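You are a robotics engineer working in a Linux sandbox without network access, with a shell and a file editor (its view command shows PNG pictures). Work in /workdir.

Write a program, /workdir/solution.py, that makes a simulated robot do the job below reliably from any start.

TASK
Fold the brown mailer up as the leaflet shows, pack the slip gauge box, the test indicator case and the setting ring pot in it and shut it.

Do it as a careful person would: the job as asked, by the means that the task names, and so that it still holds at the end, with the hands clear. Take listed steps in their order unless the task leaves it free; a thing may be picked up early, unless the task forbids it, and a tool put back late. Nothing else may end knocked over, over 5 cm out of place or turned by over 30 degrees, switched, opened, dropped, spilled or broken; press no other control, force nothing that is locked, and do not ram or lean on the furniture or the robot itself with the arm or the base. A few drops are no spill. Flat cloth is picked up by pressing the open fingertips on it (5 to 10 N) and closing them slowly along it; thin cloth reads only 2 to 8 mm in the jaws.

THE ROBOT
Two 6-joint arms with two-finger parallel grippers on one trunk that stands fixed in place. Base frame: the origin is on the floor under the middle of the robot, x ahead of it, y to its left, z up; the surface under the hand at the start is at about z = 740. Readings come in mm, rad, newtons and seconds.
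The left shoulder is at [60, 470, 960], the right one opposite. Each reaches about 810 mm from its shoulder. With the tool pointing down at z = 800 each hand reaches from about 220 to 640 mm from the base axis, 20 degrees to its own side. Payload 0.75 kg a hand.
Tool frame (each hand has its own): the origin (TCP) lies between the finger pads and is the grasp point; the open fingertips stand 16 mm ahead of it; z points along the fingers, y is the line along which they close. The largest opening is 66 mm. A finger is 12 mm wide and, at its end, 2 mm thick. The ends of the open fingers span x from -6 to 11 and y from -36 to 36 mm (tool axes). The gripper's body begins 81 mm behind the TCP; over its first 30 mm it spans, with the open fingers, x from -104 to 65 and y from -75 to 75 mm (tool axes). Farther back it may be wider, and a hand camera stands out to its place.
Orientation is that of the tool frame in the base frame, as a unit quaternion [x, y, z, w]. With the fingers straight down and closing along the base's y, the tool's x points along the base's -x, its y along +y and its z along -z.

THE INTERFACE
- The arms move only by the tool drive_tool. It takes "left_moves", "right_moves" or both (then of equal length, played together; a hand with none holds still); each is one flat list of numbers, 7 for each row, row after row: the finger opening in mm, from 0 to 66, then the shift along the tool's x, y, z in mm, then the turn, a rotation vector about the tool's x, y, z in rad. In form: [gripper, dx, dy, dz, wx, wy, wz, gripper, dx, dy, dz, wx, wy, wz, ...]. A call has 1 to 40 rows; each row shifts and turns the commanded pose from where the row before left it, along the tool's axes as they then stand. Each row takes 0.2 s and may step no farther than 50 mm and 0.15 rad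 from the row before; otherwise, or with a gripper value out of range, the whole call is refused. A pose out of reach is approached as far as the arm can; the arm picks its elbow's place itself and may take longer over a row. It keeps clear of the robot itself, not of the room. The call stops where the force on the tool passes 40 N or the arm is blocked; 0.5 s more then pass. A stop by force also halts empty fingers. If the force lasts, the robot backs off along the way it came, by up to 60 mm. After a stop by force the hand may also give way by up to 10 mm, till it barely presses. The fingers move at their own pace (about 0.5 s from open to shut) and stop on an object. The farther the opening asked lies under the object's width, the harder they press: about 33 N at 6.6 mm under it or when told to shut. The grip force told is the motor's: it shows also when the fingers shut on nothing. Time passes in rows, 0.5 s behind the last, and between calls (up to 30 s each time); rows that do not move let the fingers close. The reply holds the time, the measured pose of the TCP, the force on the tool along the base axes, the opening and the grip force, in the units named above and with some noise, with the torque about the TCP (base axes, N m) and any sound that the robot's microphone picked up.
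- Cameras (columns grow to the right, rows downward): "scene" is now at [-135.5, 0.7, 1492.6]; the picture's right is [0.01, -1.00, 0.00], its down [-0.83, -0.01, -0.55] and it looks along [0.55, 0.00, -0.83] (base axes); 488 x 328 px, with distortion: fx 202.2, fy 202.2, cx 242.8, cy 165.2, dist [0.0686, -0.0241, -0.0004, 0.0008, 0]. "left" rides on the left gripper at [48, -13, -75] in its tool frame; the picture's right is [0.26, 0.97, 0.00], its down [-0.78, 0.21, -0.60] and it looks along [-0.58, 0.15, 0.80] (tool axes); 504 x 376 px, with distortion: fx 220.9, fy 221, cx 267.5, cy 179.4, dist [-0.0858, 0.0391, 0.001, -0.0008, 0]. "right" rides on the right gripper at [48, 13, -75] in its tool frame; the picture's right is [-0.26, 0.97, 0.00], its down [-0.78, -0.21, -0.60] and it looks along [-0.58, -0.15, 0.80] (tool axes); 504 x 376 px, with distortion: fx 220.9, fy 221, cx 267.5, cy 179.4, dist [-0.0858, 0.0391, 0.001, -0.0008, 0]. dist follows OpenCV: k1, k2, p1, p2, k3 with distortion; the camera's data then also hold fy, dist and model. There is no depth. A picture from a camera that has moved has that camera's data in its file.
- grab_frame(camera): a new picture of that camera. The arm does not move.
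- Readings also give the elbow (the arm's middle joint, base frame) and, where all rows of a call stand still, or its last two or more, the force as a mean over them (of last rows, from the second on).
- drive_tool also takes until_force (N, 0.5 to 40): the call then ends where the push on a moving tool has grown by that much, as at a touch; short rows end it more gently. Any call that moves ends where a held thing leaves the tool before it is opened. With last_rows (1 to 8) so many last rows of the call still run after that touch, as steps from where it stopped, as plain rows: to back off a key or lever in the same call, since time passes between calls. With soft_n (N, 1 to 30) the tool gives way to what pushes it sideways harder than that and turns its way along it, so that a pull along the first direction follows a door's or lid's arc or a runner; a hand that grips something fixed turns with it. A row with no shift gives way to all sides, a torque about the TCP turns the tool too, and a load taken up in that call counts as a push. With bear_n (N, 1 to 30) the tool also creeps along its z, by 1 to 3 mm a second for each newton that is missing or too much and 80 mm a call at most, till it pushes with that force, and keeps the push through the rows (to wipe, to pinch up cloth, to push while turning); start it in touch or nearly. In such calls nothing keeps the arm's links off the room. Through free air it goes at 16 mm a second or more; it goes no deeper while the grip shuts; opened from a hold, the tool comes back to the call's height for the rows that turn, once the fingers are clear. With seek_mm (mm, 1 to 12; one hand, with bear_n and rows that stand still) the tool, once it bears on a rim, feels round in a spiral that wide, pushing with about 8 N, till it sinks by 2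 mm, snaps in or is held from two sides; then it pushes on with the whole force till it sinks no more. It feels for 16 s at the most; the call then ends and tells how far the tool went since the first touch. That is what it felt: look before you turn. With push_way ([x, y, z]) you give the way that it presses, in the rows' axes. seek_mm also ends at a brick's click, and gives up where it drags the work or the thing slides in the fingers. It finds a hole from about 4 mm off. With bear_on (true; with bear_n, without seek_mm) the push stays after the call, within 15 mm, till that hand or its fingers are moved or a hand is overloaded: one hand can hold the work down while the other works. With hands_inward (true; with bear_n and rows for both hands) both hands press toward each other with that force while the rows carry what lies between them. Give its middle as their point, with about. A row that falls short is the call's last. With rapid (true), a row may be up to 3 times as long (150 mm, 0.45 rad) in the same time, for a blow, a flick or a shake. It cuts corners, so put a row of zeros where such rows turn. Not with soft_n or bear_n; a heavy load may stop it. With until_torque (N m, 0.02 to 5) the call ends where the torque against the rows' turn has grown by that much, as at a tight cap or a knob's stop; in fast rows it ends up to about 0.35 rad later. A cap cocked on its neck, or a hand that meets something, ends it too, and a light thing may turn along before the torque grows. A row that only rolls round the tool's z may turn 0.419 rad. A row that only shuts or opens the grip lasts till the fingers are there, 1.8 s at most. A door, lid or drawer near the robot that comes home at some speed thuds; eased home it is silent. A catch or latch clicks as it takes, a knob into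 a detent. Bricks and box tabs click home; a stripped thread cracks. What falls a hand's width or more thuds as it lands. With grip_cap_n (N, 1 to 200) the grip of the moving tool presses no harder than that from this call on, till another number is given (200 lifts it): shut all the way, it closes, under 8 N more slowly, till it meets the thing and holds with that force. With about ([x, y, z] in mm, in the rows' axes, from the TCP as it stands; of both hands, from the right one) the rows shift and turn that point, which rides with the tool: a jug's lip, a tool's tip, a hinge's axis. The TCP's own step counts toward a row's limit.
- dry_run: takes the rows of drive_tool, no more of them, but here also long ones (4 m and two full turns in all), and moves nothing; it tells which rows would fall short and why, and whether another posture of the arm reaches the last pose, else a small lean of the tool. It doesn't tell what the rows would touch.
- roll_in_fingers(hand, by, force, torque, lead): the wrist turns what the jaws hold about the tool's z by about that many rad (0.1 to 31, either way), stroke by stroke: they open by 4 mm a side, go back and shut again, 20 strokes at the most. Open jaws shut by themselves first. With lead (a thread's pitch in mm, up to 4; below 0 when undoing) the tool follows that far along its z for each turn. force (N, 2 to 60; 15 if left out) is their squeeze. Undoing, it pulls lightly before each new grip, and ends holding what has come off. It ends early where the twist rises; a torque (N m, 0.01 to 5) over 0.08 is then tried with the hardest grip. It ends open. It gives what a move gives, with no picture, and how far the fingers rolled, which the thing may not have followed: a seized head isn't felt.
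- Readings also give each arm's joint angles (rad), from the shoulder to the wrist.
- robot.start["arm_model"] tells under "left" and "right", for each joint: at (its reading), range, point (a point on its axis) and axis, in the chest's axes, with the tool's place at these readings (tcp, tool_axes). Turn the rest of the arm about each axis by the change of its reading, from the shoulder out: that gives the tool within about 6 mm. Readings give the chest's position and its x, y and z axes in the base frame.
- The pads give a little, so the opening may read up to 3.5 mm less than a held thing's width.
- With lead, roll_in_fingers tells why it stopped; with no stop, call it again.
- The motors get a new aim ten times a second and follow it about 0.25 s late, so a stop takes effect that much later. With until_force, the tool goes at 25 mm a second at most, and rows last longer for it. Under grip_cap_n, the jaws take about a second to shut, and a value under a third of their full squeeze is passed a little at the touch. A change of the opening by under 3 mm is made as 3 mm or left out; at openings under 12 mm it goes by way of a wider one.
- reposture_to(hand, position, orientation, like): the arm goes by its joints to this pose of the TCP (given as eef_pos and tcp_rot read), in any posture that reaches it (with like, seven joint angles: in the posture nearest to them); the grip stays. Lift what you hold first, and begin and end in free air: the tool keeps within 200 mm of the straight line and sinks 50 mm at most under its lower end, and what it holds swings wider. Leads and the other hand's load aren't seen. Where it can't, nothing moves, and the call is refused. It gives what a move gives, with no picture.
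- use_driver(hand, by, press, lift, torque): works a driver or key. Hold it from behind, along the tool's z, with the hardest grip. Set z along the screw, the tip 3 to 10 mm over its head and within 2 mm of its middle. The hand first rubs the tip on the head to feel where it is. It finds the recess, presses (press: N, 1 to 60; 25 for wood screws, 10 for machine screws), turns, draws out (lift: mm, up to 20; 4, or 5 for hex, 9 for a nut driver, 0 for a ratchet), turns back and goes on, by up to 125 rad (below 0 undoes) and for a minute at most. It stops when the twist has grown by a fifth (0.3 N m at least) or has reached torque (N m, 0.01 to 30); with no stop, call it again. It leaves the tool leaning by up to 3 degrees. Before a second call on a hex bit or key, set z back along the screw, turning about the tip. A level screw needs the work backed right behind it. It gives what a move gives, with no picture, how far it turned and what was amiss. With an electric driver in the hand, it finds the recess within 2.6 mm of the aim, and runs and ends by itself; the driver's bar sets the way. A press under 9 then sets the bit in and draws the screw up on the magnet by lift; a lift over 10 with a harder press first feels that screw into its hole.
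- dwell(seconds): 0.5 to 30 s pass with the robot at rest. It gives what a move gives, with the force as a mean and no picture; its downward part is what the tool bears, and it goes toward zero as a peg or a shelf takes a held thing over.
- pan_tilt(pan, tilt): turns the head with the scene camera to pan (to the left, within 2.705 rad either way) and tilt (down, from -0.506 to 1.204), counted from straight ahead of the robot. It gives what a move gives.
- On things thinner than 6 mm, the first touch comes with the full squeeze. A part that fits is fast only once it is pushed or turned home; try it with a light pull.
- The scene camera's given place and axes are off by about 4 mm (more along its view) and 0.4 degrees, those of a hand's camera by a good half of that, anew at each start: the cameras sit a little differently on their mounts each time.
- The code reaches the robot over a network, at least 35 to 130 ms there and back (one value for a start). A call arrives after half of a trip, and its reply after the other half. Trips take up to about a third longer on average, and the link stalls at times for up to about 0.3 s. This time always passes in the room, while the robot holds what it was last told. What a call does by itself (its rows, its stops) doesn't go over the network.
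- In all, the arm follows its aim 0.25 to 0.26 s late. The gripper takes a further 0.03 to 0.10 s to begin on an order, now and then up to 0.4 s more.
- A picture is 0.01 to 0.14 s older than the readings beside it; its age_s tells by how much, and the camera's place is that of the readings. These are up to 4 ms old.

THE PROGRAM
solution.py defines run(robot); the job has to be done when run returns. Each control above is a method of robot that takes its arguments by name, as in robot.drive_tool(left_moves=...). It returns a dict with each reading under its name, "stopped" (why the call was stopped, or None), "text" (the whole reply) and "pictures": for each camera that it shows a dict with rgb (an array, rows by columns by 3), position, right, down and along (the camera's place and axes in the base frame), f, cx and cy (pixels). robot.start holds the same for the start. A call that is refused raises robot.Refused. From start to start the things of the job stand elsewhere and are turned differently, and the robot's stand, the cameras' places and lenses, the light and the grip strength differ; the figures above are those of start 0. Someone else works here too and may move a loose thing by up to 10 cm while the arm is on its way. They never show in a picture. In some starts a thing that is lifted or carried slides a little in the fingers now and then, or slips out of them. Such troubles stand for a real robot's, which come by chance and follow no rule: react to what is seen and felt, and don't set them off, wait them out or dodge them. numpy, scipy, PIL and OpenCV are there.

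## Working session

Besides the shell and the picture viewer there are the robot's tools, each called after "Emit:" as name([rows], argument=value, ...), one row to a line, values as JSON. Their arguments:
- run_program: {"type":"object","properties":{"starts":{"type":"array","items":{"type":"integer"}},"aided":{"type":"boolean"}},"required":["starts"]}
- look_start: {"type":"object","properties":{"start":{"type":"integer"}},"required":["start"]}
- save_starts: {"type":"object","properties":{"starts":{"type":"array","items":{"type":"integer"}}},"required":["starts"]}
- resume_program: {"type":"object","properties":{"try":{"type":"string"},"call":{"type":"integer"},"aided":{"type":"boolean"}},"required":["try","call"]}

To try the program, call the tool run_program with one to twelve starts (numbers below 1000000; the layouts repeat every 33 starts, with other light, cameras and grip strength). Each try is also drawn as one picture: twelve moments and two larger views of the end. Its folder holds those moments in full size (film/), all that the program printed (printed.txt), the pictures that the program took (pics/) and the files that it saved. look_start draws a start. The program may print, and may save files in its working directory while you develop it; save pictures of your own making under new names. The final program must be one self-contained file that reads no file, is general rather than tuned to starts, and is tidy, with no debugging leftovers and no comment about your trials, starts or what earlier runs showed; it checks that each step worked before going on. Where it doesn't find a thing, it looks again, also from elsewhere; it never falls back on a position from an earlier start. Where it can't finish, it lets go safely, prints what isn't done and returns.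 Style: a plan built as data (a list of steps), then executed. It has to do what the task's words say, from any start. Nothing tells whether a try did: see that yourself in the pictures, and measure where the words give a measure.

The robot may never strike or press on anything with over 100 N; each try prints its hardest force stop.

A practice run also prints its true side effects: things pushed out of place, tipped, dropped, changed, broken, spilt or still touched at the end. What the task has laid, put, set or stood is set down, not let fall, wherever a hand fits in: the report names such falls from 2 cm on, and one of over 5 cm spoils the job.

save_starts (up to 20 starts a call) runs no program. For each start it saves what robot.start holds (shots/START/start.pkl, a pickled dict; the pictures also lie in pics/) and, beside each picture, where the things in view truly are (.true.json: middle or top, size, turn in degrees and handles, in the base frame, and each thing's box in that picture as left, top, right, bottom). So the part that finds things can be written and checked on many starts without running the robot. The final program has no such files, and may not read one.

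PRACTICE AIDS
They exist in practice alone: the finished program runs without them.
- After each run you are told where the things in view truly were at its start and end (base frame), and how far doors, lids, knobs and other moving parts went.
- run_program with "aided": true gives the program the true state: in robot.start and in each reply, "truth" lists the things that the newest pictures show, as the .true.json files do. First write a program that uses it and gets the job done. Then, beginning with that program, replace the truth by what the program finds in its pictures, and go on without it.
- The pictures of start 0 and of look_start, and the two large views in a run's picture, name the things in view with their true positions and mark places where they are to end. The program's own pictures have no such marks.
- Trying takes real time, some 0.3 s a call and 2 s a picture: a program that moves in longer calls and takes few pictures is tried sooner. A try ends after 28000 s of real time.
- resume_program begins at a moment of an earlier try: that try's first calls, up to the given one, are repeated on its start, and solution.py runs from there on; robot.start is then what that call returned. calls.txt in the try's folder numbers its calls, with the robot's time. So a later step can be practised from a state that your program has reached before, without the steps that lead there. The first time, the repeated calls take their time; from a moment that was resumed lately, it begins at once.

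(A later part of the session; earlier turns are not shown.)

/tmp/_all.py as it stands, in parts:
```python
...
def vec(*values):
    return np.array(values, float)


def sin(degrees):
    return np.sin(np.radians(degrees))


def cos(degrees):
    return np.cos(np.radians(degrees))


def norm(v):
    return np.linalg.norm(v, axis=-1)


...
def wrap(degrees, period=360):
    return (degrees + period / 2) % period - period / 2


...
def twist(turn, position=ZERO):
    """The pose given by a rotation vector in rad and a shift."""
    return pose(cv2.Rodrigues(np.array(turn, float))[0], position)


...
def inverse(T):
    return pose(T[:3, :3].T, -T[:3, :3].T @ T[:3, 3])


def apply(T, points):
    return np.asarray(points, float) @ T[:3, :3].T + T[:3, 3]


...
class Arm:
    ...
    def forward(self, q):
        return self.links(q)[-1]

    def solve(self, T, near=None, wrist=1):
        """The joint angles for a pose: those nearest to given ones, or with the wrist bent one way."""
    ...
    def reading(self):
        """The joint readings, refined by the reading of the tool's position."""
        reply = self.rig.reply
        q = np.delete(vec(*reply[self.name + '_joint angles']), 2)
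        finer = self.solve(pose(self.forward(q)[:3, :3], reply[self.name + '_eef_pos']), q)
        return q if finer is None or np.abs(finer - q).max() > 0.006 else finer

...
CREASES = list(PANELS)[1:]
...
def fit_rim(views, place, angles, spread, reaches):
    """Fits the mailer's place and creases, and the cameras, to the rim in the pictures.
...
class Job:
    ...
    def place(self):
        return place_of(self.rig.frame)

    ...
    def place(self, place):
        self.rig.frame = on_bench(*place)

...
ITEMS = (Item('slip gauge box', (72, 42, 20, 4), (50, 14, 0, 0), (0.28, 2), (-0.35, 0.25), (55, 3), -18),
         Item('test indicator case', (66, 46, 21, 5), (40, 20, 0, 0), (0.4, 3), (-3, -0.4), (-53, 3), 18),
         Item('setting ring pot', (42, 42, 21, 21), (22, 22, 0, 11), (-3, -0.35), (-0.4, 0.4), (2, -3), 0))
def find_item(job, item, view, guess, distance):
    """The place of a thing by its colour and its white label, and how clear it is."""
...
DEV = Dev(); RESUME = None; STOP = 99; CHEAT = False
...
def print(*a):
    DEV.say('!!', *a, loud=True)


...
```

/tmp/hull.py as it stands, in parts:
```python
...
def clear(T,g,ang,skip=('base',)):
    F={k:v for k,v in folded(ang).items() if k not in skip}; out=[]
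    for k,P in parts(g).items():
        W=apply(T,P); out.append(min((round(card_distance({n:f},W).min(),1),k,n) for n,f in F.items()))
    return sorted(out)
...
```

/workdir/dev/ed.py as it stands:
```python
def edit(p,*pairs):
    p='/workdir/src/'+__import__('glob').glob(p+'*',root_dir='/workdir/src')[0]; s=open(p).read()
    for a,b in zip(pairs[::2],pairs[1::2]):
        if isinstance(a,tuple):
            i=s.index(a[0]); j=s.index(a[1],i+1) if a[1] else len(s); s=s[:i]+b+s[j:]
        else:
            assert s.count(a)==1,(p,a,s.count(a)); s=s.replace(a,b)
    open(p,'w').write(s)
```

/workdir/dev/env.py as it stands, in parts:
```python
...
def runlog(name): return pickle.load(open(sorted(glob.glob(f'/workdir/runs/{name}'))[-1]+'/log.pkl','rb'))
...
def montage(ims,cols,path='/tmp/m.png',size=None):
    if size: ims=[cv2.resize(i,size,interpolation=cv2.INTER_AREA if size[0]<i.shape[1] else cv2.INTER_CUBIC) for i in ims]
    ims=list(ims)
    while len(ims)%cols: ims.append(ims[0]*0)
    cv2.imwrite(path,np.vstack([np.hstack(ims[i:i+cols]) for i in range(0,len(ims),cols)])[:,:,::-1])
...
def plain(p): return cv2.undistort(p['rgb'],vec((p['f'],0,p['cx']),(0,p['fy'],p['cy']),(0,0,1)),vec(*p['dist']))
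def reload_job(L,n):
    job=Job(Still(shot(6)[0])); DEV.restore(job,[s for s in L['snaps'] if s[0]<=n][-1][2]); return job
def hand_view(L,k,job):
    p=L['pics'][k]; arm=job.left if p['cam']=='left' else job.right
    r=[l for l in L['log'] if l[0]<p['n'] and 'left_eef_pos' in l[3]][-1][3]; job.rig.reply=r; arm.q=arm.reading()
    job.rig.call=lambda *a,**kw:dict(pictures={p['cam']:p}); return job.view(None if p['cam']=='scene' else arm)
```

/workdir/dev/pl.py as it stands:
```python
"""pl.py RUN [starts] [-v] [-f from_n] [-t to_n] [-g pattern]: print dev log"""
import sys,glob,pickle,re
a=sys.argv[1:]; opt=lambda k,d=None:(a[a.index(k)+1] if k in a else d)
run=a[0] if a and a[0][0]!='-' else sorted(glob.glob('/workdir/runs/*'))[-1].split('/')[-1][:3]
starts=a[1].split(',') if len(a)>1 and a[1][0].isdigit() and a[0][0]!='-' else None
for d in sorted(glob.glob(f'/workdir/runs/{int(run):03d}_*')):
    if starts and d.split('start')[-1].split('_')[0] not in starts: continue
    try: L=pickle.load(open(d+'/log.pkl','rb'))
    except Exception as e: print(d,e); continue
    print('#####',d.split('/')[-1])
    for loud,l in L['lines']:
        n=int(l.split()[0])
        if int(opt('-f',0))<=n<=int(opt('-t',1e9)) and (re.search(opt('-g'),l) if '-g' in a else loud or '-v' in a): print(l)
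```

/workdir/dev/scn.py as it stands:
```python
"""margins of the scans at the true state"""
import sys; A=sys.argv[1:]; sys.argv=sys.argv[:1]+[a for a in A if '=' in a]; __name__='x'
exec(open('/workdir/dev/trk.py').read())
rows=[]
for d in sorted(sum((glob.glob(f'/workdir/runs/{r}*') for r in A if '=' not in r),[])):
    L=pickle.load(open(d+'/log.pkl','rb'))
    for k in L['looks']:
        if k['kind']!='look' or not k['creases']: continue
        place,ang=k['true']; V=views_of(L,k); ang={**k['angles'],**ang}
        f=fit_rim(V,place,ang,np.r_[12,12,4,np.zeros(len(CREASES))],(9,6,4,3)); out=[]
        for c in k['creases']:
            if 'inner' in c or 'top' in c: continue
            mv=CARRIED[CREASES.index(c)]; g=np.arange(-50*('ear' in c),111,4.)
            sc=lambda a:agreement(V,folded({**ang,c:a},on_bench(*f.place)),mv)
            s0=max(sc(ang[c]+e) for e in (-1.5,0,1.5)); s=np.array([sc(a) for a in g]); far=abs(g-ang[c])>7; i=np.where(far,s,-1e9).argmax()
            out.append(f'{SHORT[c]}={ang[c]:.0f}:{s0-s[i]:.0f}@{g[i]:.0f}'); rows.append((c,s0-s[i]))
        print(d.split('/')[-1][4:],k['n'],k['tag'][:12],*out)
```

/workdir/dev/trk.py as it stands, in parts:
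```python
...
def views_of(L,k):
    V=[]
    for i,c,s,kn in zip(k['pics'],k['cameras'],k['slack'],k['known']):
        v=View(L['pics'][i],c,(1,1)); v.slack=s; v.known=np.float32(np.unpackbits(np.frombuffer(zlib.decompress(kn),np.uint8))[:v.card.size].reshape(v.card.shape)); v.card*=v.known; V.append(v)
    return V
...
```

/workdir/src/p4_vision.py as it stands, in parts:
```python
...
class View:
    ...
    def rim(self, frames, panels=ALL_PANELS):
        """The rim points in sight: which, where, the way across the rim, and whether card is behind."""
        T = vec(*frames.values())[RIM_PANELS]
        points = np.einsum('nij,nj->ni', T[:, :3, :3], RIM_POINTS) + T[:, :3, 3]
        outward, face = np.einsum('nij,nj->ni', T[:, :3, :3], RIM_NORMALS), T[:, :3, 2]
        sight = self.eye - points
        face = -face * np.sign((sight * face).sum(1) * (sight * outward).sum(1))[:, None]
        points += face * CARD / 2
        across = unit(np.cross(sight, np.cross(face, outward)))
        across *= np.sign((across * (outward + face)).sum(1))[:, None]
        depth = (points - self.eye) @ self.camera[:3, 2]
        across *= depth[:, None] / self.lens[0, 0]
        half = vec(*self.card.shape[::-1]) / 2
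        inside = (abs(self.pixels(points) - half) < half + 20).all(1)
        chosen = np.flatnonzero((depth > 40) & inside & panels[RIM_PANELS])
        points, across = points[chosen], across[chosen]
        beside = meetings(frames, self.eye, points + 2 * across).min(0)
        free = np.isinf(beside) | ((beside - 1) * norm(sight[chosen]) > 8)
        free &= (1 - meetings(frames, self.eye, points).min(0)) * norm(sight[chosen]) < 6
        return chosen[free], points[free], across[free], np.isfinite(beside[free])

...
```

View /tmp/m.png

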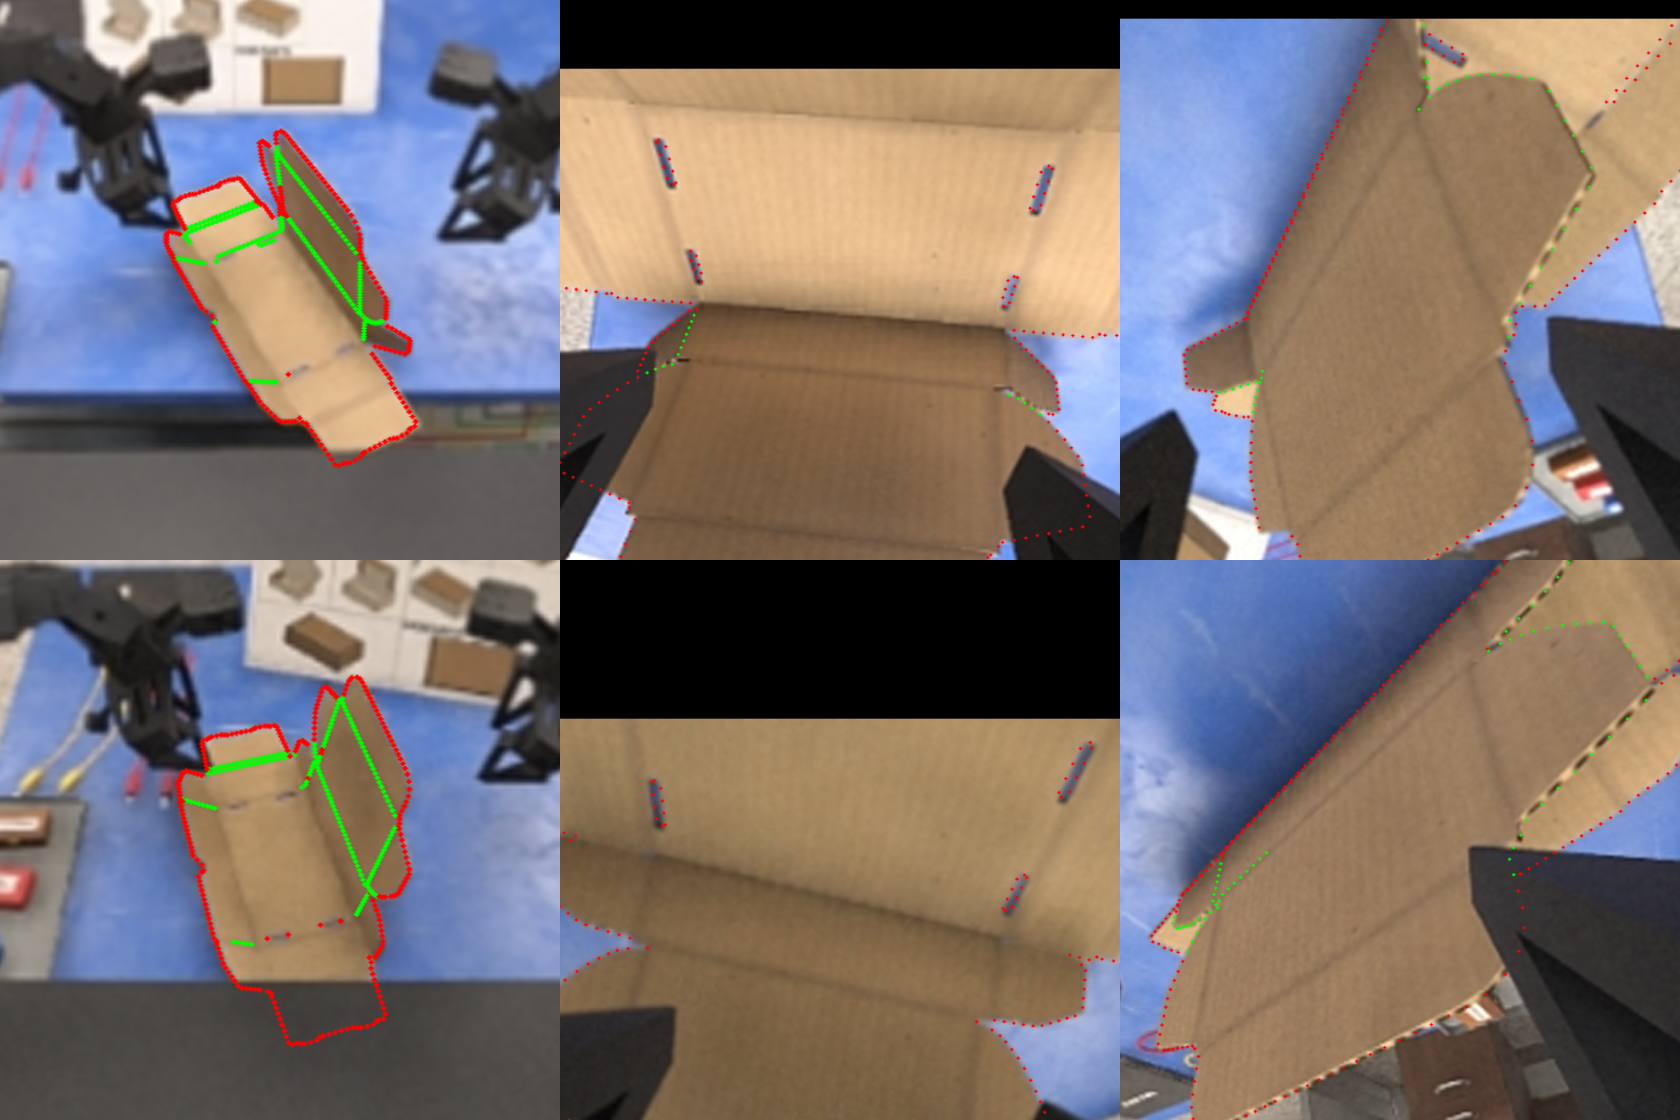

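```bash
cd /workdir; python3 - <<'E'
exec(open('dev/ed.py').read())
edit('p4',"""        free = np.isinf(beside) | ((beside - 1) * norm(sight[chosen]) > 8)
""","""        behind = (np.minimum(beside, 9) - 1)[:, None] * sight[chosen]
        free = (beside > 1) & (norm(behind) > 8) & (abs(((2 * across - behind) * face[chosen]).sum(1)) > 5)
        free |= np.isinf(beside)
""")
E
python3 dev/scn.py 072_start11 072_start26 072_start31 | grep -v "break\|turn the" & python3 dev/trk.py rec 072 073 075 076 > /tmp/a.txt; wait; cat /tmp/a.txt
```

```text
start11 199 stand the ba B=96:397@104 L=1:327@12
start11 246 fold the lef F=53:67@60 B=86:605@76 lfe=91:11@102 lbe=89:16@98
start11 275 fold the rig F=53:122@44 B=85:500@76 rfe=91:7@102 rbe=89:13@98
start11 314 roll the rig F=90:41@100 B=91:584@80 ro=90:61@100
start11 346 roll the lef F=90:32@100 B=90:554@80 lo=90:43@80
start11 474 crease the t L=1:371@8 T=51:36@60
start11 507 fold the win L=37:166@44 T=51:4@60 lw=86:8@64 rw=86:8@76
start11 537 shut the lid L=91:-5@80 T=88:7@108 lw=89:-4@60 rw=89:-6@64
start26 218 stand the ba B=92:476@84 L=1:462@12
start26 265 fold the lef F=52:119@44 B=83:377@76 lfe=91:10@98 lbe=90:15@82
start26 294 fold the rig F=53:91@60 B=82:462@72 rfe=88:6@102 rbe=91:8@98
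start26 333 roll the rig F=90:35@100 B=88:479@80 ro=90:68@100
start26 365 roll the lef F=90:33@100 B=89:496@80 lo=90:44@80
start26 476 crease the t L=0:428@8 T=51:57@60
start26 509 fold the win L=37:185@44 T=51:8@60 lw=86:10@96 rw=86:10@96
start26 539 shut the lid L=91:-7@84 T=88:8@108 lw=89:-5@64 rw=89:-5@64
start31 239 stand the ba B=94:488@104 L=1:353@12
start31 286 fold the lef F=53:122@44 B=85:565@76 lfe=92:13@82 lbe=90:10@82
start31 315 fold the rig F=53:129@44 B=84:478@76 rfe=90:5@98 rbe=93:11@86
start31 354 roll the rig F=90:25@100 B=90:611@80 ro=90:51@80
start31 389 roll the lef F=90:28@100 B=90:597@80 lo=90:47@80
start31 525 crease the t L=1:458@8 T=51:39@60
start31 558 fold the win L=36:221@44 T=51:4@44 lw=86:5@76 rw=86:9@96
start31 591 shut the lid L=92:-3@84 T=88:6@108 lw=89:-5@64 rw=89:-4@64
072_start11 217 turn the box to face t True [ 3.8 -3.4  0.3] [90. 97. 97.] 
072_start11 314 roll the right wall an True [ 5.3 -3.6  0.9] [96. 93. 94.] 
072_start11 346 roll the left wall and True [ 5.7 -3.1  0. ] [97. 92. 99.] 
072_start11 507 fold the wings in and  True [ 4.3 -2.6 -0.2] [92. 99. 99.] 
072_start11 537 shut the lid True [ 4.4 -3.5  0.5] [89. 97. 95.] L=91>82
072_start26 539 shut the lid True [ 0.6 -0.5  0.4] [88. 99. 99.] L=91>81
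072_start3 316 roll the right wall an True [ 4.7 -1.8 -0.3] [93. 95. 80.] 
072_start3 345 roll the left wall and True [ 4.8 -2.1 -0.2] [96. 95. 83.] 
072_start31 591 shut the lid True [-0.9 -1.2  0.2] [90. 99. 96.] L=92>82
075_start28 374 roll the left wall and True [ 1.9 -0.8  0.3] [97. 96. 88.] lt=21>42 li=63>44
rec 56 bad 10 cpu mean 0.9 max 1.3 std [1.8 1.  0.4]
```

```bash
cd /workdir; python3 dev/pl.py 072 31 -v -f 389 -t 500 | cut -c1-170; python3 - <<'E'
import pickle,glob
L=pickle.load(open(glob.glob('/workdir/runs/072_start31')[0]+'/log.pkl','rb'))
for l in L['log']:
    if l[3].get('stopped') and 389<l[0]<500:
        for m in L['log'][l[0]-3:l[0]+1]: print(m[0],m[1],len(m[2].get('left_moves',[]))//7,m[3].get('left_eef_pos'),m[3].get('left_grip_width'),m[3].get('stopped'),[x for x in m[3]['text'].split('\n') if 'heard' in x])
E
cat dev/fk.py dev/fk_extra.py
```

```text
##### 072_start31
389 look [406.8 -88.5 -90.2] err [ 1.1 -0.4  0.8] [91. 98. 84.] F=90 B=90 lfe=90 lbe=90 lo=90 lt=80 li=99 rfe=90 rbe=90 ro=90 rt=80 ri=99 | err 
389 == bring the box to the middle  t=649
393  front l -51,-56,16 e1,1,0 F-4,-2,1 g1.6 box-0,2,-1 t1 F=90 B=90 lfe=90 lo=90 lt=80 li=99 rt=80 ri=99
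397  carried l -52,-57,17 e1,-1,0 F-2,-2,1 g1.6 box-1,2,-0 t0 F=90 B=90 lfe=90 lo=90 lt=80 li=99 ro=90 rt=80 ri=99
406 look [394.9 -13.9 -90.1] err [-0.8  0.1  0. ] [92. 99. 80.] F=90 B=90 lfe=90 lbe=90 lo=90 lt=80 li=99 rfe=90 rbe=90 ro=90 rt=80 ri=99 | err 
406 == pack the slip gauge box  t=675
416  grip l -376,-81,12 e-1,-1,-1 F-0,-1,3 g41.2 box0,1,-0 t0 F=90 B=90 lt=80 li=99
417 !! pack the slip gauge box: stopped in row 3 (left hand): the held thing left the tool
417  trouble l -375,-81,103 e0,0,0 F-0,-0,-3 g0.0 box0,1,-0 t0 F=90 B=90 lt=80 li=99
417  trouble r 547,-66,280 e0,0,0 F-1,2,1 g66.0 box0,1,-0 t0 F=90 B=90 lt=80 li=99
431 look [394.8 -14.1 -90.1] err [-0.9 -0.1 -0. ] [90. 99. 81.] F=90 B=90 lfe=90 lbe=90 lo=90 lt=80 li=99 rfe=90 rbe=90 ro=90 rt=80 ri=99 | err 
431 == pack the slip gauge box 1 t=713
441  grip l -376,-71,13 e0,1,-0 F-1,-1,4 g41.2 box-0,1,0 t0 F=90 B=90 lfe=90 lt=80 li=99
446  down l 53,4,18 e1,1,2 F-5,-2,2 g41.2 box-0,1,-1 t0 F=90 B=90 lfe=90 lt=80 li=99 ro=90 rt=80 ri=99
449 item [53.  3. 13.] 0.0 0
455 look [394.5 -14.6 -89.9] err [-1.3 -0.6  0.1] [89. 98. 80.] F=90 B=90 lfe=90 lbe=90 lo=90 lt=80 li=99 rfe=90 rbe=90 ro=90 rt=80 ri=99 | err 
455 == pack the test indicator case  t=752
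465  grip l -378,0,12 e-1,-1,-2 F-1,-2,2 g45.2 box-1,1,-0 t0 F=90 B=90 lfe=90 lt=80 li=99
470  down l -48,4,17 e1,1,1 F0,0,1 g45.2 box-1,1,-0 t0 F=90 B=90 lfe=90 lo=90 lt=80 li=99 ro=90 rt=80 ri=99
473 item [-50.   2.  13.] 0.0 0
479 look [394.7 -14.8 -90. ] err [-1.1 -0.7  0.1] [91. 99. 81.] F=90 B=90 lfe=90 lbe=90 lo=90 lt=80 li=99 rfe=90 rbe=90 ro=90 rt=80 ri=99 | err 
479 == pack the setting ring pot  t=791
489  grip l -377,80,14 e-1,1,0 F-0,-1,3 g40.8 box-1,1,-0 t0 lfe=90 lo=90 lt=80 li=99
494  down l 4,-0,16 e2,3,4 F-4,-1,5 g40.4 box-1,1,-0 t0 F=90 B=90 lfe=90 lo=90 lt=80 li=99 ro=90 rt=80 ri=99
497 item [ 4.  0. 13.] -6.0 0
415 drive_tool 2 [310.0, 348.2, 765.5] 60.8 None []
416 drive_tool 4 [310.9, 348.0, 765.2] 41.2 None []
417 drive_tool 3 [310.9, 347.0, 854.6] 0.0 stopped in row 3 (left hand): the held thing left the tool; the commanded pose is now the measured one []
418 grab_frame 0 None None None []
"""offline dry run of solution.py from saved starts: fk.py START... ; vision is faked after the survey"""
import sys,pickle,json,glob,numpy as np,os
ns={}; exec(compile(open('/workdir/solution.py').read(),'/workdir/solution.py','exec'),ns); globals().update({k:v for k,v in ns.items() if k[0]!='_' and k!='print'})
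class Fake:
    class Refused(Exception): pass
    def __init__(s,n):
        s.start=pickle.load(open(f'/workdir/shots/{n}/start.pkl','rb')); s.true={t['name']:t for c in ('left','right','scene') for t in json.load(open(f'/workdir/shots/{n}/pics/000_{c}.true.json'))['things']}
        s.pic=s.start['pictures']['scene']
        for f in glob.glob(f'/workdir/runs/*_start{n}/log.pkl')[::-1]:
            if f.split('/')[-2]>='069':
                L=pickle.load(open(f,'rb'))
                if L['pics'] and L['pics'][0]['cam']=='scene' and L['pics'][0]['n']<8: s.pic=L['pics'][0]; break
        s.rig=Rig(s); s.q={a.name:a.reading() for a in s.rig.arms}; s.T={a.name:a.forward(a.reading()) for a in s.rig.arms}; s.g={'left':66,'right':66}; s.t=0; s.worst={}; s.job=None
    def rep(s):
        r=dict(s.start,stopped=None,text='heard: click',time_s=round(s.t,1))
        for a in s.rig.arms:
            h=a.name; q=a.solve(s.T[h],s.q[h])
            if q is None: raise RuntimeError('cmd unreachable')
            if np.abs(q-s.q[h]).max()>.5: DEV.say('JUMP',h,q,s.q[h],loud=True)
            s.q[h]=q; r[h+'_joint angles']=np.insert(q,2,0); r[h+'_eef_pos']=s.T[h][:3,3]; r[h+'_grip_width']=max(s.g[h],s.held)
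        return r
    held=2.5
    def check(s):
        B=[a.balls(s.q[a.name],s.g[a.name]) for a in s.rig.arms]; A=np.vstack(B); c=A[:,:3]
        d=dict(stand=(np.hypot(np.maximum(c[:,0]-165,0),np.maximum(c[:,2]-850,0))-A[:,3]).min(),arms=(norm(B[0][:,None,:3]-B[1][:,:3])-B[0][:,None,3]-B[1][:,3]).min(),
               bench=min((b[8:,2]-b[8:,3]).min() for b in B)-BENCH,lim=100*min(a.margin(s.q[a.name]) for a in s.rig.arms))
        if s.job.leaflet is not None: d['leaf']=(s.job.leaflet_distance(c)-A[:,3]).min()
        for k,v in d.items():
            if v<min(s.worst.get((DEV.tag,k),99),4): s.worst[DEV.tag,k]=v
    def drive_tool(s,**k):
        R={h:np.reshape(k.get(h+'_moves',[]),(-1,7)) for h in ('left','right')}
        for i in range(max(map(len,R.values()))):
            for h in R:
                if len(R[h]):
                    row=R[h][i]; assert np.linalg.norm(row[1:4])<=50 and np.linalg.norm(row[4:])<=0.15,(h,row)
                    s.T[h]=s.T[h]@twist(row[4:],row[1:4]); s.g[h]=row[0]
            s.rep(); s.check()
        s.t+=.5+max(len(v) for a,v in k.items() if 'moves' in a)/35
        return s.rep()
    def reposture_to(s,hand,position,orientation,like):
        s.T[hand]=pose(Rotation.from_quat(orientation).as_matrix(),position); s.q[hand]=np.delete(np.array(like),2); s.t+=3; return s.rep()
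    def grab_frame(s,camera): s.t+=.3; return dict(text='',pictures={camera:s.pic if camera=='scene' else s.start['pictures'][camera]})
    def dwell(s,seconds): s.t+=seconds; return s.rep()
    def __getattr__(s,n): return lambda **k: s.rep()
def look(job,creases=()):
    for a in job.arms: job.withdraw(a)
    return [None]*3
def cal(job): job.rounds.append(job.place)
Job.look=look; Job.glance=lambda *a,**k:None; ns['find_tray']=lambda *a:None; ns['cover']=lambda *a:0
ns['PLAN'][:]=[p._replace(act=cal) if p.act==Job.calibrate else p for p in PLAN]
DEV.angles=lambda f=0:dict(back=24); DEV.before=lambda *a:None; DEV.save=lambda:None; DEV.trouble=lambda j:None
_i=Job.__init__
def init(j,r): _i(j,r); r.job=j
Job.__init__=init
if os.path.exists('/workdir/dev/fk_extra.py'): exec(open('/workdir/dev/fk_extra.py').read())
v='-v' in sys.argv
for n in [int(a) for a in sys.argv[1:] if a!='-v'] or range(33):
    DEV.__init__(); F=Fake(n); run(F); j=F.job
    print(n,'t %.0f'%F.t,'leaf',j.leaflet,'tray',j.tray_home,j.tray_away,'drags',sum('== slide the blank' in l for _,l in DEV.lines),{k[0][-12:]+':'+k[1]:round(x) for k,x in F.worst.items()})
    for loud,l in DEV.lines:
        if v and loud or '!!' in l and 'is folded' not in l or 'JUMP' in l or 'Trace' in l: print('    ',l)

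def _fi(job,item,view,guess,distance):
    k={'slip':-80,'test':0,'sett':80}[item.name[:4]]; return vec(*apply(on_bench(*job.tray),(k,0,0))[:2],job.tray[2]+90)
ns['find_item']=_fi; Job.view=(lambda v:lambda s,arm=None: v(s) if arm is None else None)(Job.view)
_p=ns['pack']
def pack_(job,item):
    DEV.truth[item.name]=dict(centre=(0,0,0),yaw=0); job.rig.robot.held=item.size[1]-1
    try: _p(job,item)
    finally: job.rig.robot.held=2.5
ns['pack']=pack_
```

```bash
cd /workdir; cat > dev/e40.py <<'E'
exec(open('/workdir/dev/env.py').read())
DEV.item=lambda *a:None; ims=[]
for r in ('072_start26','072_start31','072_start11'):
    L=runlog(r); ns=[int(l.split()[0]) for _,l in L['lines'] if l.split()[1]=='item']
    for n,item in zip(ns,ITEMS):
        job=reload_job(L,n); k=[i for i,p in enumerate(L['pics']) if p['n']==n][0]
        for kk in (k,k+2,k+3):
            p=L['pics'][kk]; v=hand_view(L,kk,job); t=L['pics'][k]['truth'][item.name]; g=apply(job.rig.frame,(*item.spot,0))
            pl,c=find_item(job,item,v,g,40); e=pl-vec(*t['centre'][:2],t['yaw']); e[2]=wrap(e[2],180)*bool(item.roll)
            print(r[4:],item.name[:4],p['cam'][0],'%.2f'%c,e,end=' | ')
            if kk==k: ims.append(plain(p))
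        print()
montage(ims,3,size=(420,313))
E
python3 dev/e40.py
```

```text
start26 slip l 0.61 [1.1 0.  1. ] | start26 slip l 0.69 [ 1.1  0.7 -0.5] | start26 slip r 0.70 [0.5 0.  1. ] | 
start26 test l 0.70 [ 0.7 -0.   0. ] | start26 test l 0.63 [0.7 0.7 0. ] | start26 test r 0.75 [ 1.4 -0.   0. ] | 
start26 sett l 0.55 [-0.8  0.5  0. ] | start26 sett l 0.60 [0.5 0.5 0. ] | start26 sett r 0.54 [0.5 0.5 0. ] | 
start31 slip l 0.60 [0.7 6.9 0. ] | start31 slip l 0.68 [ 1.4  7.5 -3. ] | start31 slip r 0.70 [1.4 6.9 0. ] | 
start31 test l 0.66 [-0.6  6.1  0. ] | start31 test l 0.63 [0.1 6.7 0. ] | start31 test r 0.73 [0.7 6.7 0. ] | 
start31 sett l 0.53 [-1.   7.2  0. ] | start31 sett l 0.55 [1.  7.2 0. ] | start31 sett r 0.53 [0.4 7.2 0. ] | 
start11 slip l 0.67 [-0.6  1.6  0. ] | start11 slip l 0.69 [-0.6  1.6  0. ] | start11 slip r 0.68 [ 1.4 -0.4 -3. ] | 
start11 test l 0.64 [ 1.1  0.9 -1. ] | start11 test l 0.63 [1.8 1.5 0.5] | start11 test r 0.73 [ 3.1 -0.5 -1. ] | 
start11 sett l 0.17 [ 30.6 -40.2   0. ] | start11 sett l 0.33 [-0.7 11.1  0. ] | start11 sett r 0.18 [ 31.3 -40.9   0. ] | 
```

View /tmp/m.png

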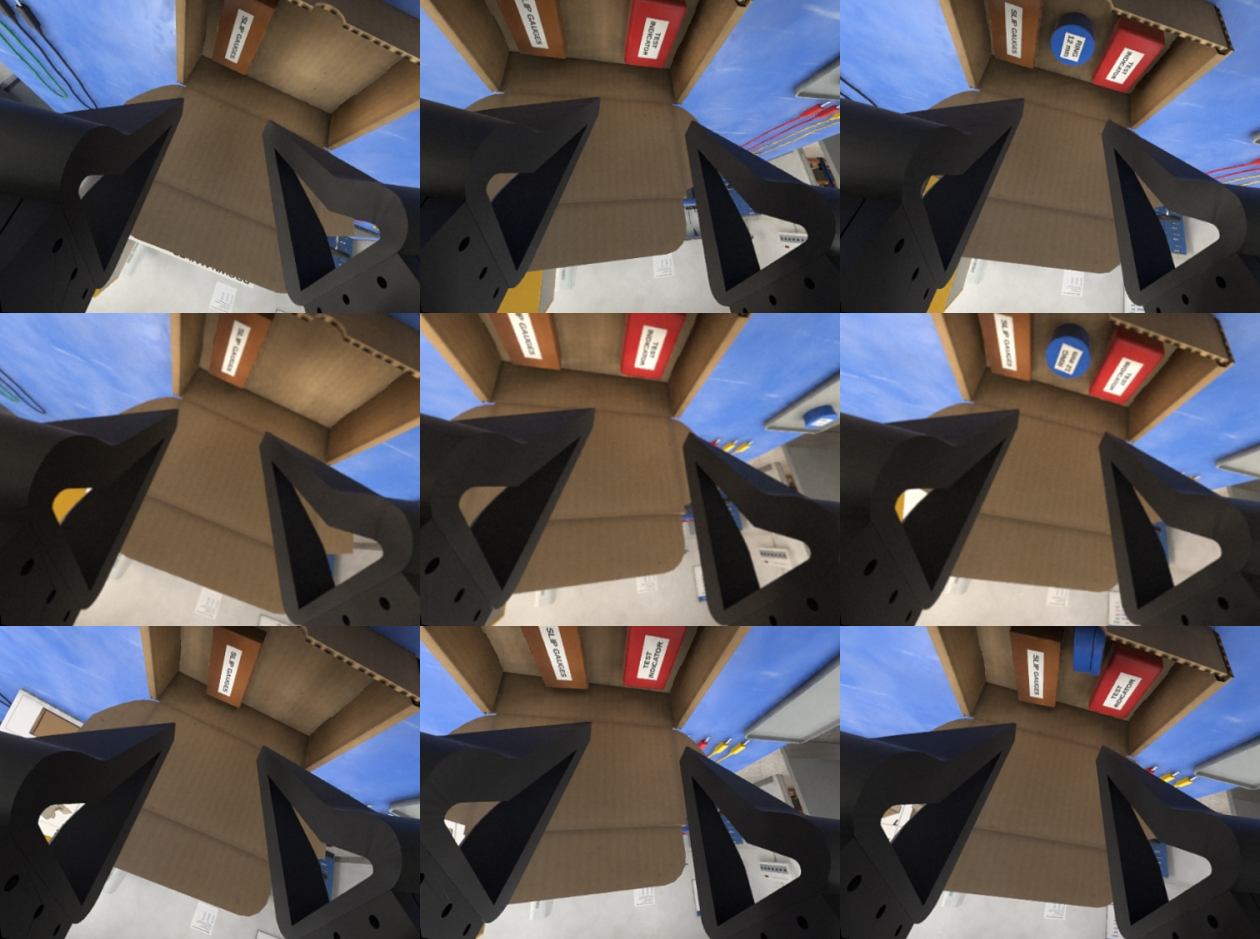

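```bash
cd /workdir; python3 dev/pl.py 072 11 26 -v -g "down l|item|grip l|found" | cut -c1-110; cat /tmp/hull.py | head -40
```

```text
##### 072_start11
373  grip l -328,67,11 e-0,-1,-2 F-1,-3,2 g41.4 box-3,-3,0 t0 lo=90 lt=80 li=99
378  down l 53,5,22 e1,2,6 F-4,-2,4 g41.4 box19,-1,-3 t0 F=90 B=90 lo=90 lt=80 li=99 ro=90 rt=80 ri=99
381 item [29.6 12.  13. ] 5.0 0
414  grip l -326,-12,11 e1,-0,-3 F-1,-1,3 g45.4 box-3,-4,0 t0 F=90 B=90 lt=80 li=99
419  down l -50,2,17 e0,-1,1 F1,0,0 g45.4 box-3,-4,0 t0 F=90 B=90 lfe=90 lo=90 lt=80 li=99 ro=90 rt=80 ri=99
422 item [-51.   1.  13.] 1.0 0
438  grip l -326,-90,11 e0,-1,-3 F-2,-2,3 g40.3 box-3,-3,-1 t0 F=90 B=90 lfe=90 lt=80 li=99
443  down l 8,2,29 e6,5,18 F-5,-3,14 g40.3 box-3,-3,-1 t0 F=90 B=90 lfe=90 lo=90 lt=80 li=99 ro=90 rt=80 ri=99
446 item [ -7. -33.  24.] -19.0 86
def loft(a,b,st=3):
    n=int(abs(b[4]-a[4])/st)+1; out=[]
    for i,t in enumerate(np.linspace(0,1,n+1)):
        xa,xb,ya,yb,z=vec(*a)*(1-t)+vec(*b)*t
        A,B=np.meshgrid(np.linspace(xa,xb,int(abs(xb-xa)/st)+2),np.linspace(ya,yb,int(abs(yb-ya)/st)+2)); m=np.ones(A.shape,bool)
        if 0<i<n: m[1:-1,1:-1]=0
        out.append(np.c_[A[m],B[m],0*A[m]+z])
    return np.vstack(out)
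FING=np.vstack([loft((-2,8,0,2,16),(-21,16,2,22,-32),1.5),loft((-21,16,2,22,-32),(-29,19,4,26,-55),1.5),loft((-29,19,4,26,-55),(-30,20,4,30,-81))])
BODY={'rail':loft((-38,29,-75,75,-81),(-38,29,-75,75,-105)),'block':loft((-104,0,-26,26,-100),(-104,0,-26,26,-160),5),'cam':loft((29,65,-30,30,-72),(29,65,-30,30,-111)),'body':loft((-35,35,-40,40,-105),(-35,35,-40,40,-225),8)}
def parts(g): return dict(BODY,fp=FING+[0,g/2,0],fm=(FING+[0,g/2,0])*[1,-1,1])
def clear(T,g,ang,skip=('base',)):
    F={k:v for k,v in folded(ang).items() if k not in skip}; out=[]
    for k,P in parts(g).items():
        W=apply(T,P); out.append(min((round(card_distance({n:f},W).min(),1),k,n) for n,f in F.items()))
    return sorted(out)
WALLS=dict(front=90,back=90,**{f'{s} {p}':a for s in ('left','right') for p,a in (('front ear',90),('back ear',90),('outer',90),('top',80),('inner',99.5))})
```

```bash
cd /workdir; cat > dev/gl.py <<'E'
"""glances: share, count, shift at the true and at displaced places"""
import sys; A=sys.argv[1:]; sys.argv=sys.argv[:1]; __name__='x'
exec(open('/workdir/dev/trk.py').read())
rng=np.random.default_rng(0); R={}
for d in sorted(sum((glob.glob(f'/workdir/runs/{r}*') for r in A),[])):
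    L=pickle.load(open(d+'/log.pkl','rb')); seq={}
    for k in L['looks']:
        if k['kind']!='glance': continue
        V=views_of(L,k); o=[]; key=k['tag'][:14]; seq[key]=seq.get(key,-1)+1
        for far in (0,1,1):
            a=rng.uniform(0,360); pl=k['place']+far*(vec(cos(a),sin(a),0)*rng.uniform(20,100)+(0,0,rng.uniform(-10,10)))
            f=fit_rim(V,pl,k['angles'],np.r_[12,12,4,[4 if c in k['creased'] or c=='front' else .3 for c in CREASES]],(20,14,9,6,4,3))
            o.append((f.shares[0],f.count,norm((f.place-pl)[:2]),abs(f.place[2]-pl[2])))
        R.setdefault((key,seq[key]%2 if key[:4] in('fold','roll','turn','brin') else 0),[]).append((d.split('/')[-1][4:]+':%d'%k['n'],np.array(o)))
for key,v in R.items():
    print(key,' '.join('%.0f/%d/%.0f'%(o[0,0]*100,o[0,1],o[0,2]) for _,o in v),'|| missed',' '.join('%.0f/%d/%.0f'%(x[0]*100,x[1],x[2]) for _,o in v for x in o[1:] if x[0]>.45 and x[2]<12))
E
python3 dev/gl.py 072
```

```text
('slide the blan', 0) 88/68/1 83/46/2 85/50/1 98/53/1 95/64/1 97/72/1 93/53/2 81/60/1 77/49/4 100/41/1 84/43/1 93/83/2 97/99/2 97/38/1 93/39/3 88/53/2 82/49/3 98/51/0 || missed 60/44/11
('break the fron', 0) 100/16/2 100/24/1 62/15/1 97/29/0 50/15/2 100/22/1 || missed 
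('stand the back', 0) 80/68/2 85/78/1 86/77/1 71/65/1 72/73/2 78/66/2 || missed 
('turn the box t', 0) 96/64/1 95/56/1 92/58/1 96/67/1 92/61/2 || missed 
('turn the box t', 1) 96/25/6 92/40/7 97/30/3 94/32/8 68/27/4 || missed 
('fold the left ', 0) 100/58/3 100/55/2 100/62/3 100/57/0 100/49/1 || missed 
('fold the left ', 1) 93/26/3 100/16/3 100/20/3 83/16/5 100/16/2 || missed 60/6/0
('fold the right', 0) 97/61/2 90/61/0 93/61/1 90/64/1 91/58/3 || missed 
('fold the right', 1) 89/18/4 100/27/2 96/24/1 100/23/1 50/20/3 || missed 
('roll the right', 0) 95/65/2 98/62/0 97/60/2 95/63/1 98/55/3 || missed 
('roll the right', 1) 89/18/2 78/28/1 91/23/2 100/22/2 50/21/3 || missed 
('roll the left ', 0) 96/23/2 82/27/1 79/24/1 70/22/1 71/23/2 86/26/2 92/25/3 88/25/3 88/25/2 || missed 
('roll the left ', 1) 92/12/2 100/7/2 100/11/1 100/11/1 100/11/3 100/10/2 100/10/3 100/10/2 100/8/2 || missed 60/5/6 60/3/3
('bring the box ', 0) 88/25/4 67/29/4 92/23/3 69/24/3 || missed 
('bring the box ', 1) 100/10/2 91/10/1 100/16/2 86/12/0 || missed 
('pack the slip ', 0) 99/85/21 98/62/0 98/63/1 || missed 
('pack the test ', 0) 52/27/3 40/27/2 33/18/2 || missed 
('pack the setti', 0) 93/108/2 90/95/1 94/90/0 || missed 69/49/6 87/60/9
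('crease the tuc', 0) 96/234/1 97/228/0 92/163/2 || missed 
('fold the wings', 0) 75/103/3 76/68/2 64/79/4 || missed 
('shut the lid', 0) 98/92/1 99/87/1 98/84/1 || missed 
('clear the tray', 0) 91/151/4 92/149/4 || missed 
```

```bash
cd /workdir; python3 - <<'E'
exec(open('/workdir/dev/env.py').read())
L=runlog('072_start11'); job=reload_job(L,370); B=inverse(job.rig.frame)
for l in L['log'][362:379]:
    r=l[3]; t={t['name']:t for t in r.get('truth',[])}.get('brown mailer')
    print(l[0],l[1],len(l[2].get('left_moves',[]))//7,len(l[2].get('right_moves',[]))//7,'left_eef_pos' in r and apply(B,r['left_eef_pos']),r.get('left_wrist_force'),t and (t['centre'],t['yaw']))
l=L['log'][374]; a=job.left; job.rig.reply=L['log'][373][3]; T=a.forward(a.reading())
exec(open('/tmp/hull.py').read())
for row in np.reshape(l[2]['left_moves'],(-1,7)):
    T=T@twist(row[4:],row[1:4]); q=a.solve(T,a.reading()); W=B@a.forward(q+a.offsets); print(W[:3,3],clear(W,41,job.angles)[0])
E
ls runs/072_start11; grep -i -n "moved\|someone\|side eff" runs/072_start11/*.txt | head
```

```text
363 grab_frame 0 0 False None ([394.0, -16.0, 741.0], -89.0)
364 drive_tool 0 16 [-135.3  -30.9  230.5] [1.9, -3.3, 0.1] ([394.0, -16.0, 741.0], -89.0)
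365 drive_tool 10 0 [-344.9  -51.8  213.5] [2.9, -1.1, -1.1] ([394.0, -16.0, 741.0], -89.0)
366 dwell 0 0 [-345.2  -52.1  213.5] [3.7, -0.8, -0.3] ([394.0, -16.0, 741.0], -89.0)
367 grab_frame 0 0 False None ([394.0, -16.0, 741.0], -89.0)
368 drive_tool 14 0 [-333.9   67.2  102.1] [-3.1, 1.4, 1.1] ([394.0, -16.0, 741.0], -89.0)
369 dwell 0 0 [-333.6   67.9  101.4] [-1.6, 0.0, 0.7] ([394.0, -16.0, 741.0], -89.0)
370 grab_frame 0 0 False None ([394.0, -16.0, 741.0], -89.0)
371 drive_tool 2 0 [-332.    69.2   52. ] [1.5, -0.1, 1.6] ([394.0, -16.0, 741.0], -89.0)
372 drive_tool 2 0 [-332.4   67.5   29.9] [-2.7, 0.9, 1.6] ([394.0, -16.0, 741.0], -89.0)
373 drive_tool 4 0 [-332.2   68.3   29.8] [-3.2, 1.3, 1.7] ([394.0, -16.0, 741.0], -89.0)
374 drive_tool 3 0 [-332.5   68.8  118.1] [-0.1, 0.1, -3.3] ([394.0, -16.0, 741.0], -89.0)
375 drive_tool 29 0 [ 41.3 -23.8 108.1] [-1.2, 4.1, -0.2] ([396.0, -38.0, 741.0], -92.0)
376 grab_frame 0 0 False None ([396.0, -38.0, 741.0], -92.0)
377 drive_tool 2 0 [41.1  1.2 53.5] [-1.7, 4.5, 0.0] ([396.0, -38.0, 741.0], -92.0)
378 drive_tool 4 0 [44.4  2.8 36.6] [-2.4, 4.3, 3.7] ([396.0, -38.0, 741.0], -92.0)
379 drive_tool 4 0 [45.2  2.6 36.4] [0.6, -1.0, 0.1] ([396.0, -38.0, 741.0], -92.0)
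[-322.    48.1  141.1] (np.float64(181.4), 'fm', 'left wing')
[-315.2   30.7  169.5] (np.float64(176.6), 'fm', 'left wing')
[-311.3   12.2  196.2] (np.float64(178.6), 'fm', 'left wing')
[-310.4   -6.7  221.5] (np.float64(188.4), 'fm', 'left wing')
[-312.4  -25.8  245.2] (np.float64(203.8), 'fm', 'left wing')
[-314.8  -35.3  256.4] (np.float64(213.1), 'fm', 'left wing')
[-317.2  -44.7  267.6] (np.float64(222.9), 'fm', 'left wing')
[-320.9  -53.9  278.1] (np.float64(233.5), 'fm', 'left wing')
[-324.6  -63.1  288.6] (np.float64(244.4), 'fm', 'left wing')
[-329.6  -72.   298.4] (np.float64(255.7), 'fm', 'left wing')
[-334.5  -80.9  308.3] (np.float64(267.3), 'fm', 'left wing')
[-340.6  -89.3  317.4] (np.float64(279.1), 'fm', 'left wing')
[-346.8  -97.8  326.6] (np.float64(291.1), 'fm', 'left wing')
[-324.9  -75.9  325.4] (np.float64(264.3), 'fm', 'left wing')
[-306.1  -58.7  323.3] (np.float64(242.3), 'fm', 'left wing')
[-284.   -43.9  317.6] (np.float64(217.9), 'fm', 'left wing')
[-261.9  -29.1  311.9] (np.float64(194.5), 'fm', 'left wing')
[-237.   -17.6  302.6] (np.float64(166.9), 'fm', 'tuck')
[-212.2   -6.1  293.3] (np.float64(138.2), 'fm', 'tuck')
[-185.6    1.4  280.4] (np.float64(108.2), 'fm', 'tuck')
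[-158.9    8.8  267.6] (np.float64(78.8), 'fm', 'tuck')
[-131.3   11.7  251.4] (np.float64(51.3), 'fm', 'tuck')
[-103.8   14.5  235.2] (np.float64(33.0), 'fm', 'tuck')
[-76.4  12.5 215.8] (np.float64(31.3), 'fp', 'tuck')
[-49.1  10.4 196.4] (np.float64(31.5), 'fp', 'tuck')
[-32.8   0.5 171.4] (np.float64(43.1), 'fp', 'lid')
[ -6.9  -6.  149.3] (np.float64(50.1), 'fp', 'lid')
[ 16.5 -17.2 124.7] (np.float64(51.1), 'block', 'tuck')
[ 40.  -28.5 100.1] (np.float64(35.8), 'fp', 'front')
calls.txt
film
film.png
log.pkl
pics
printed.txt
solution.py
```

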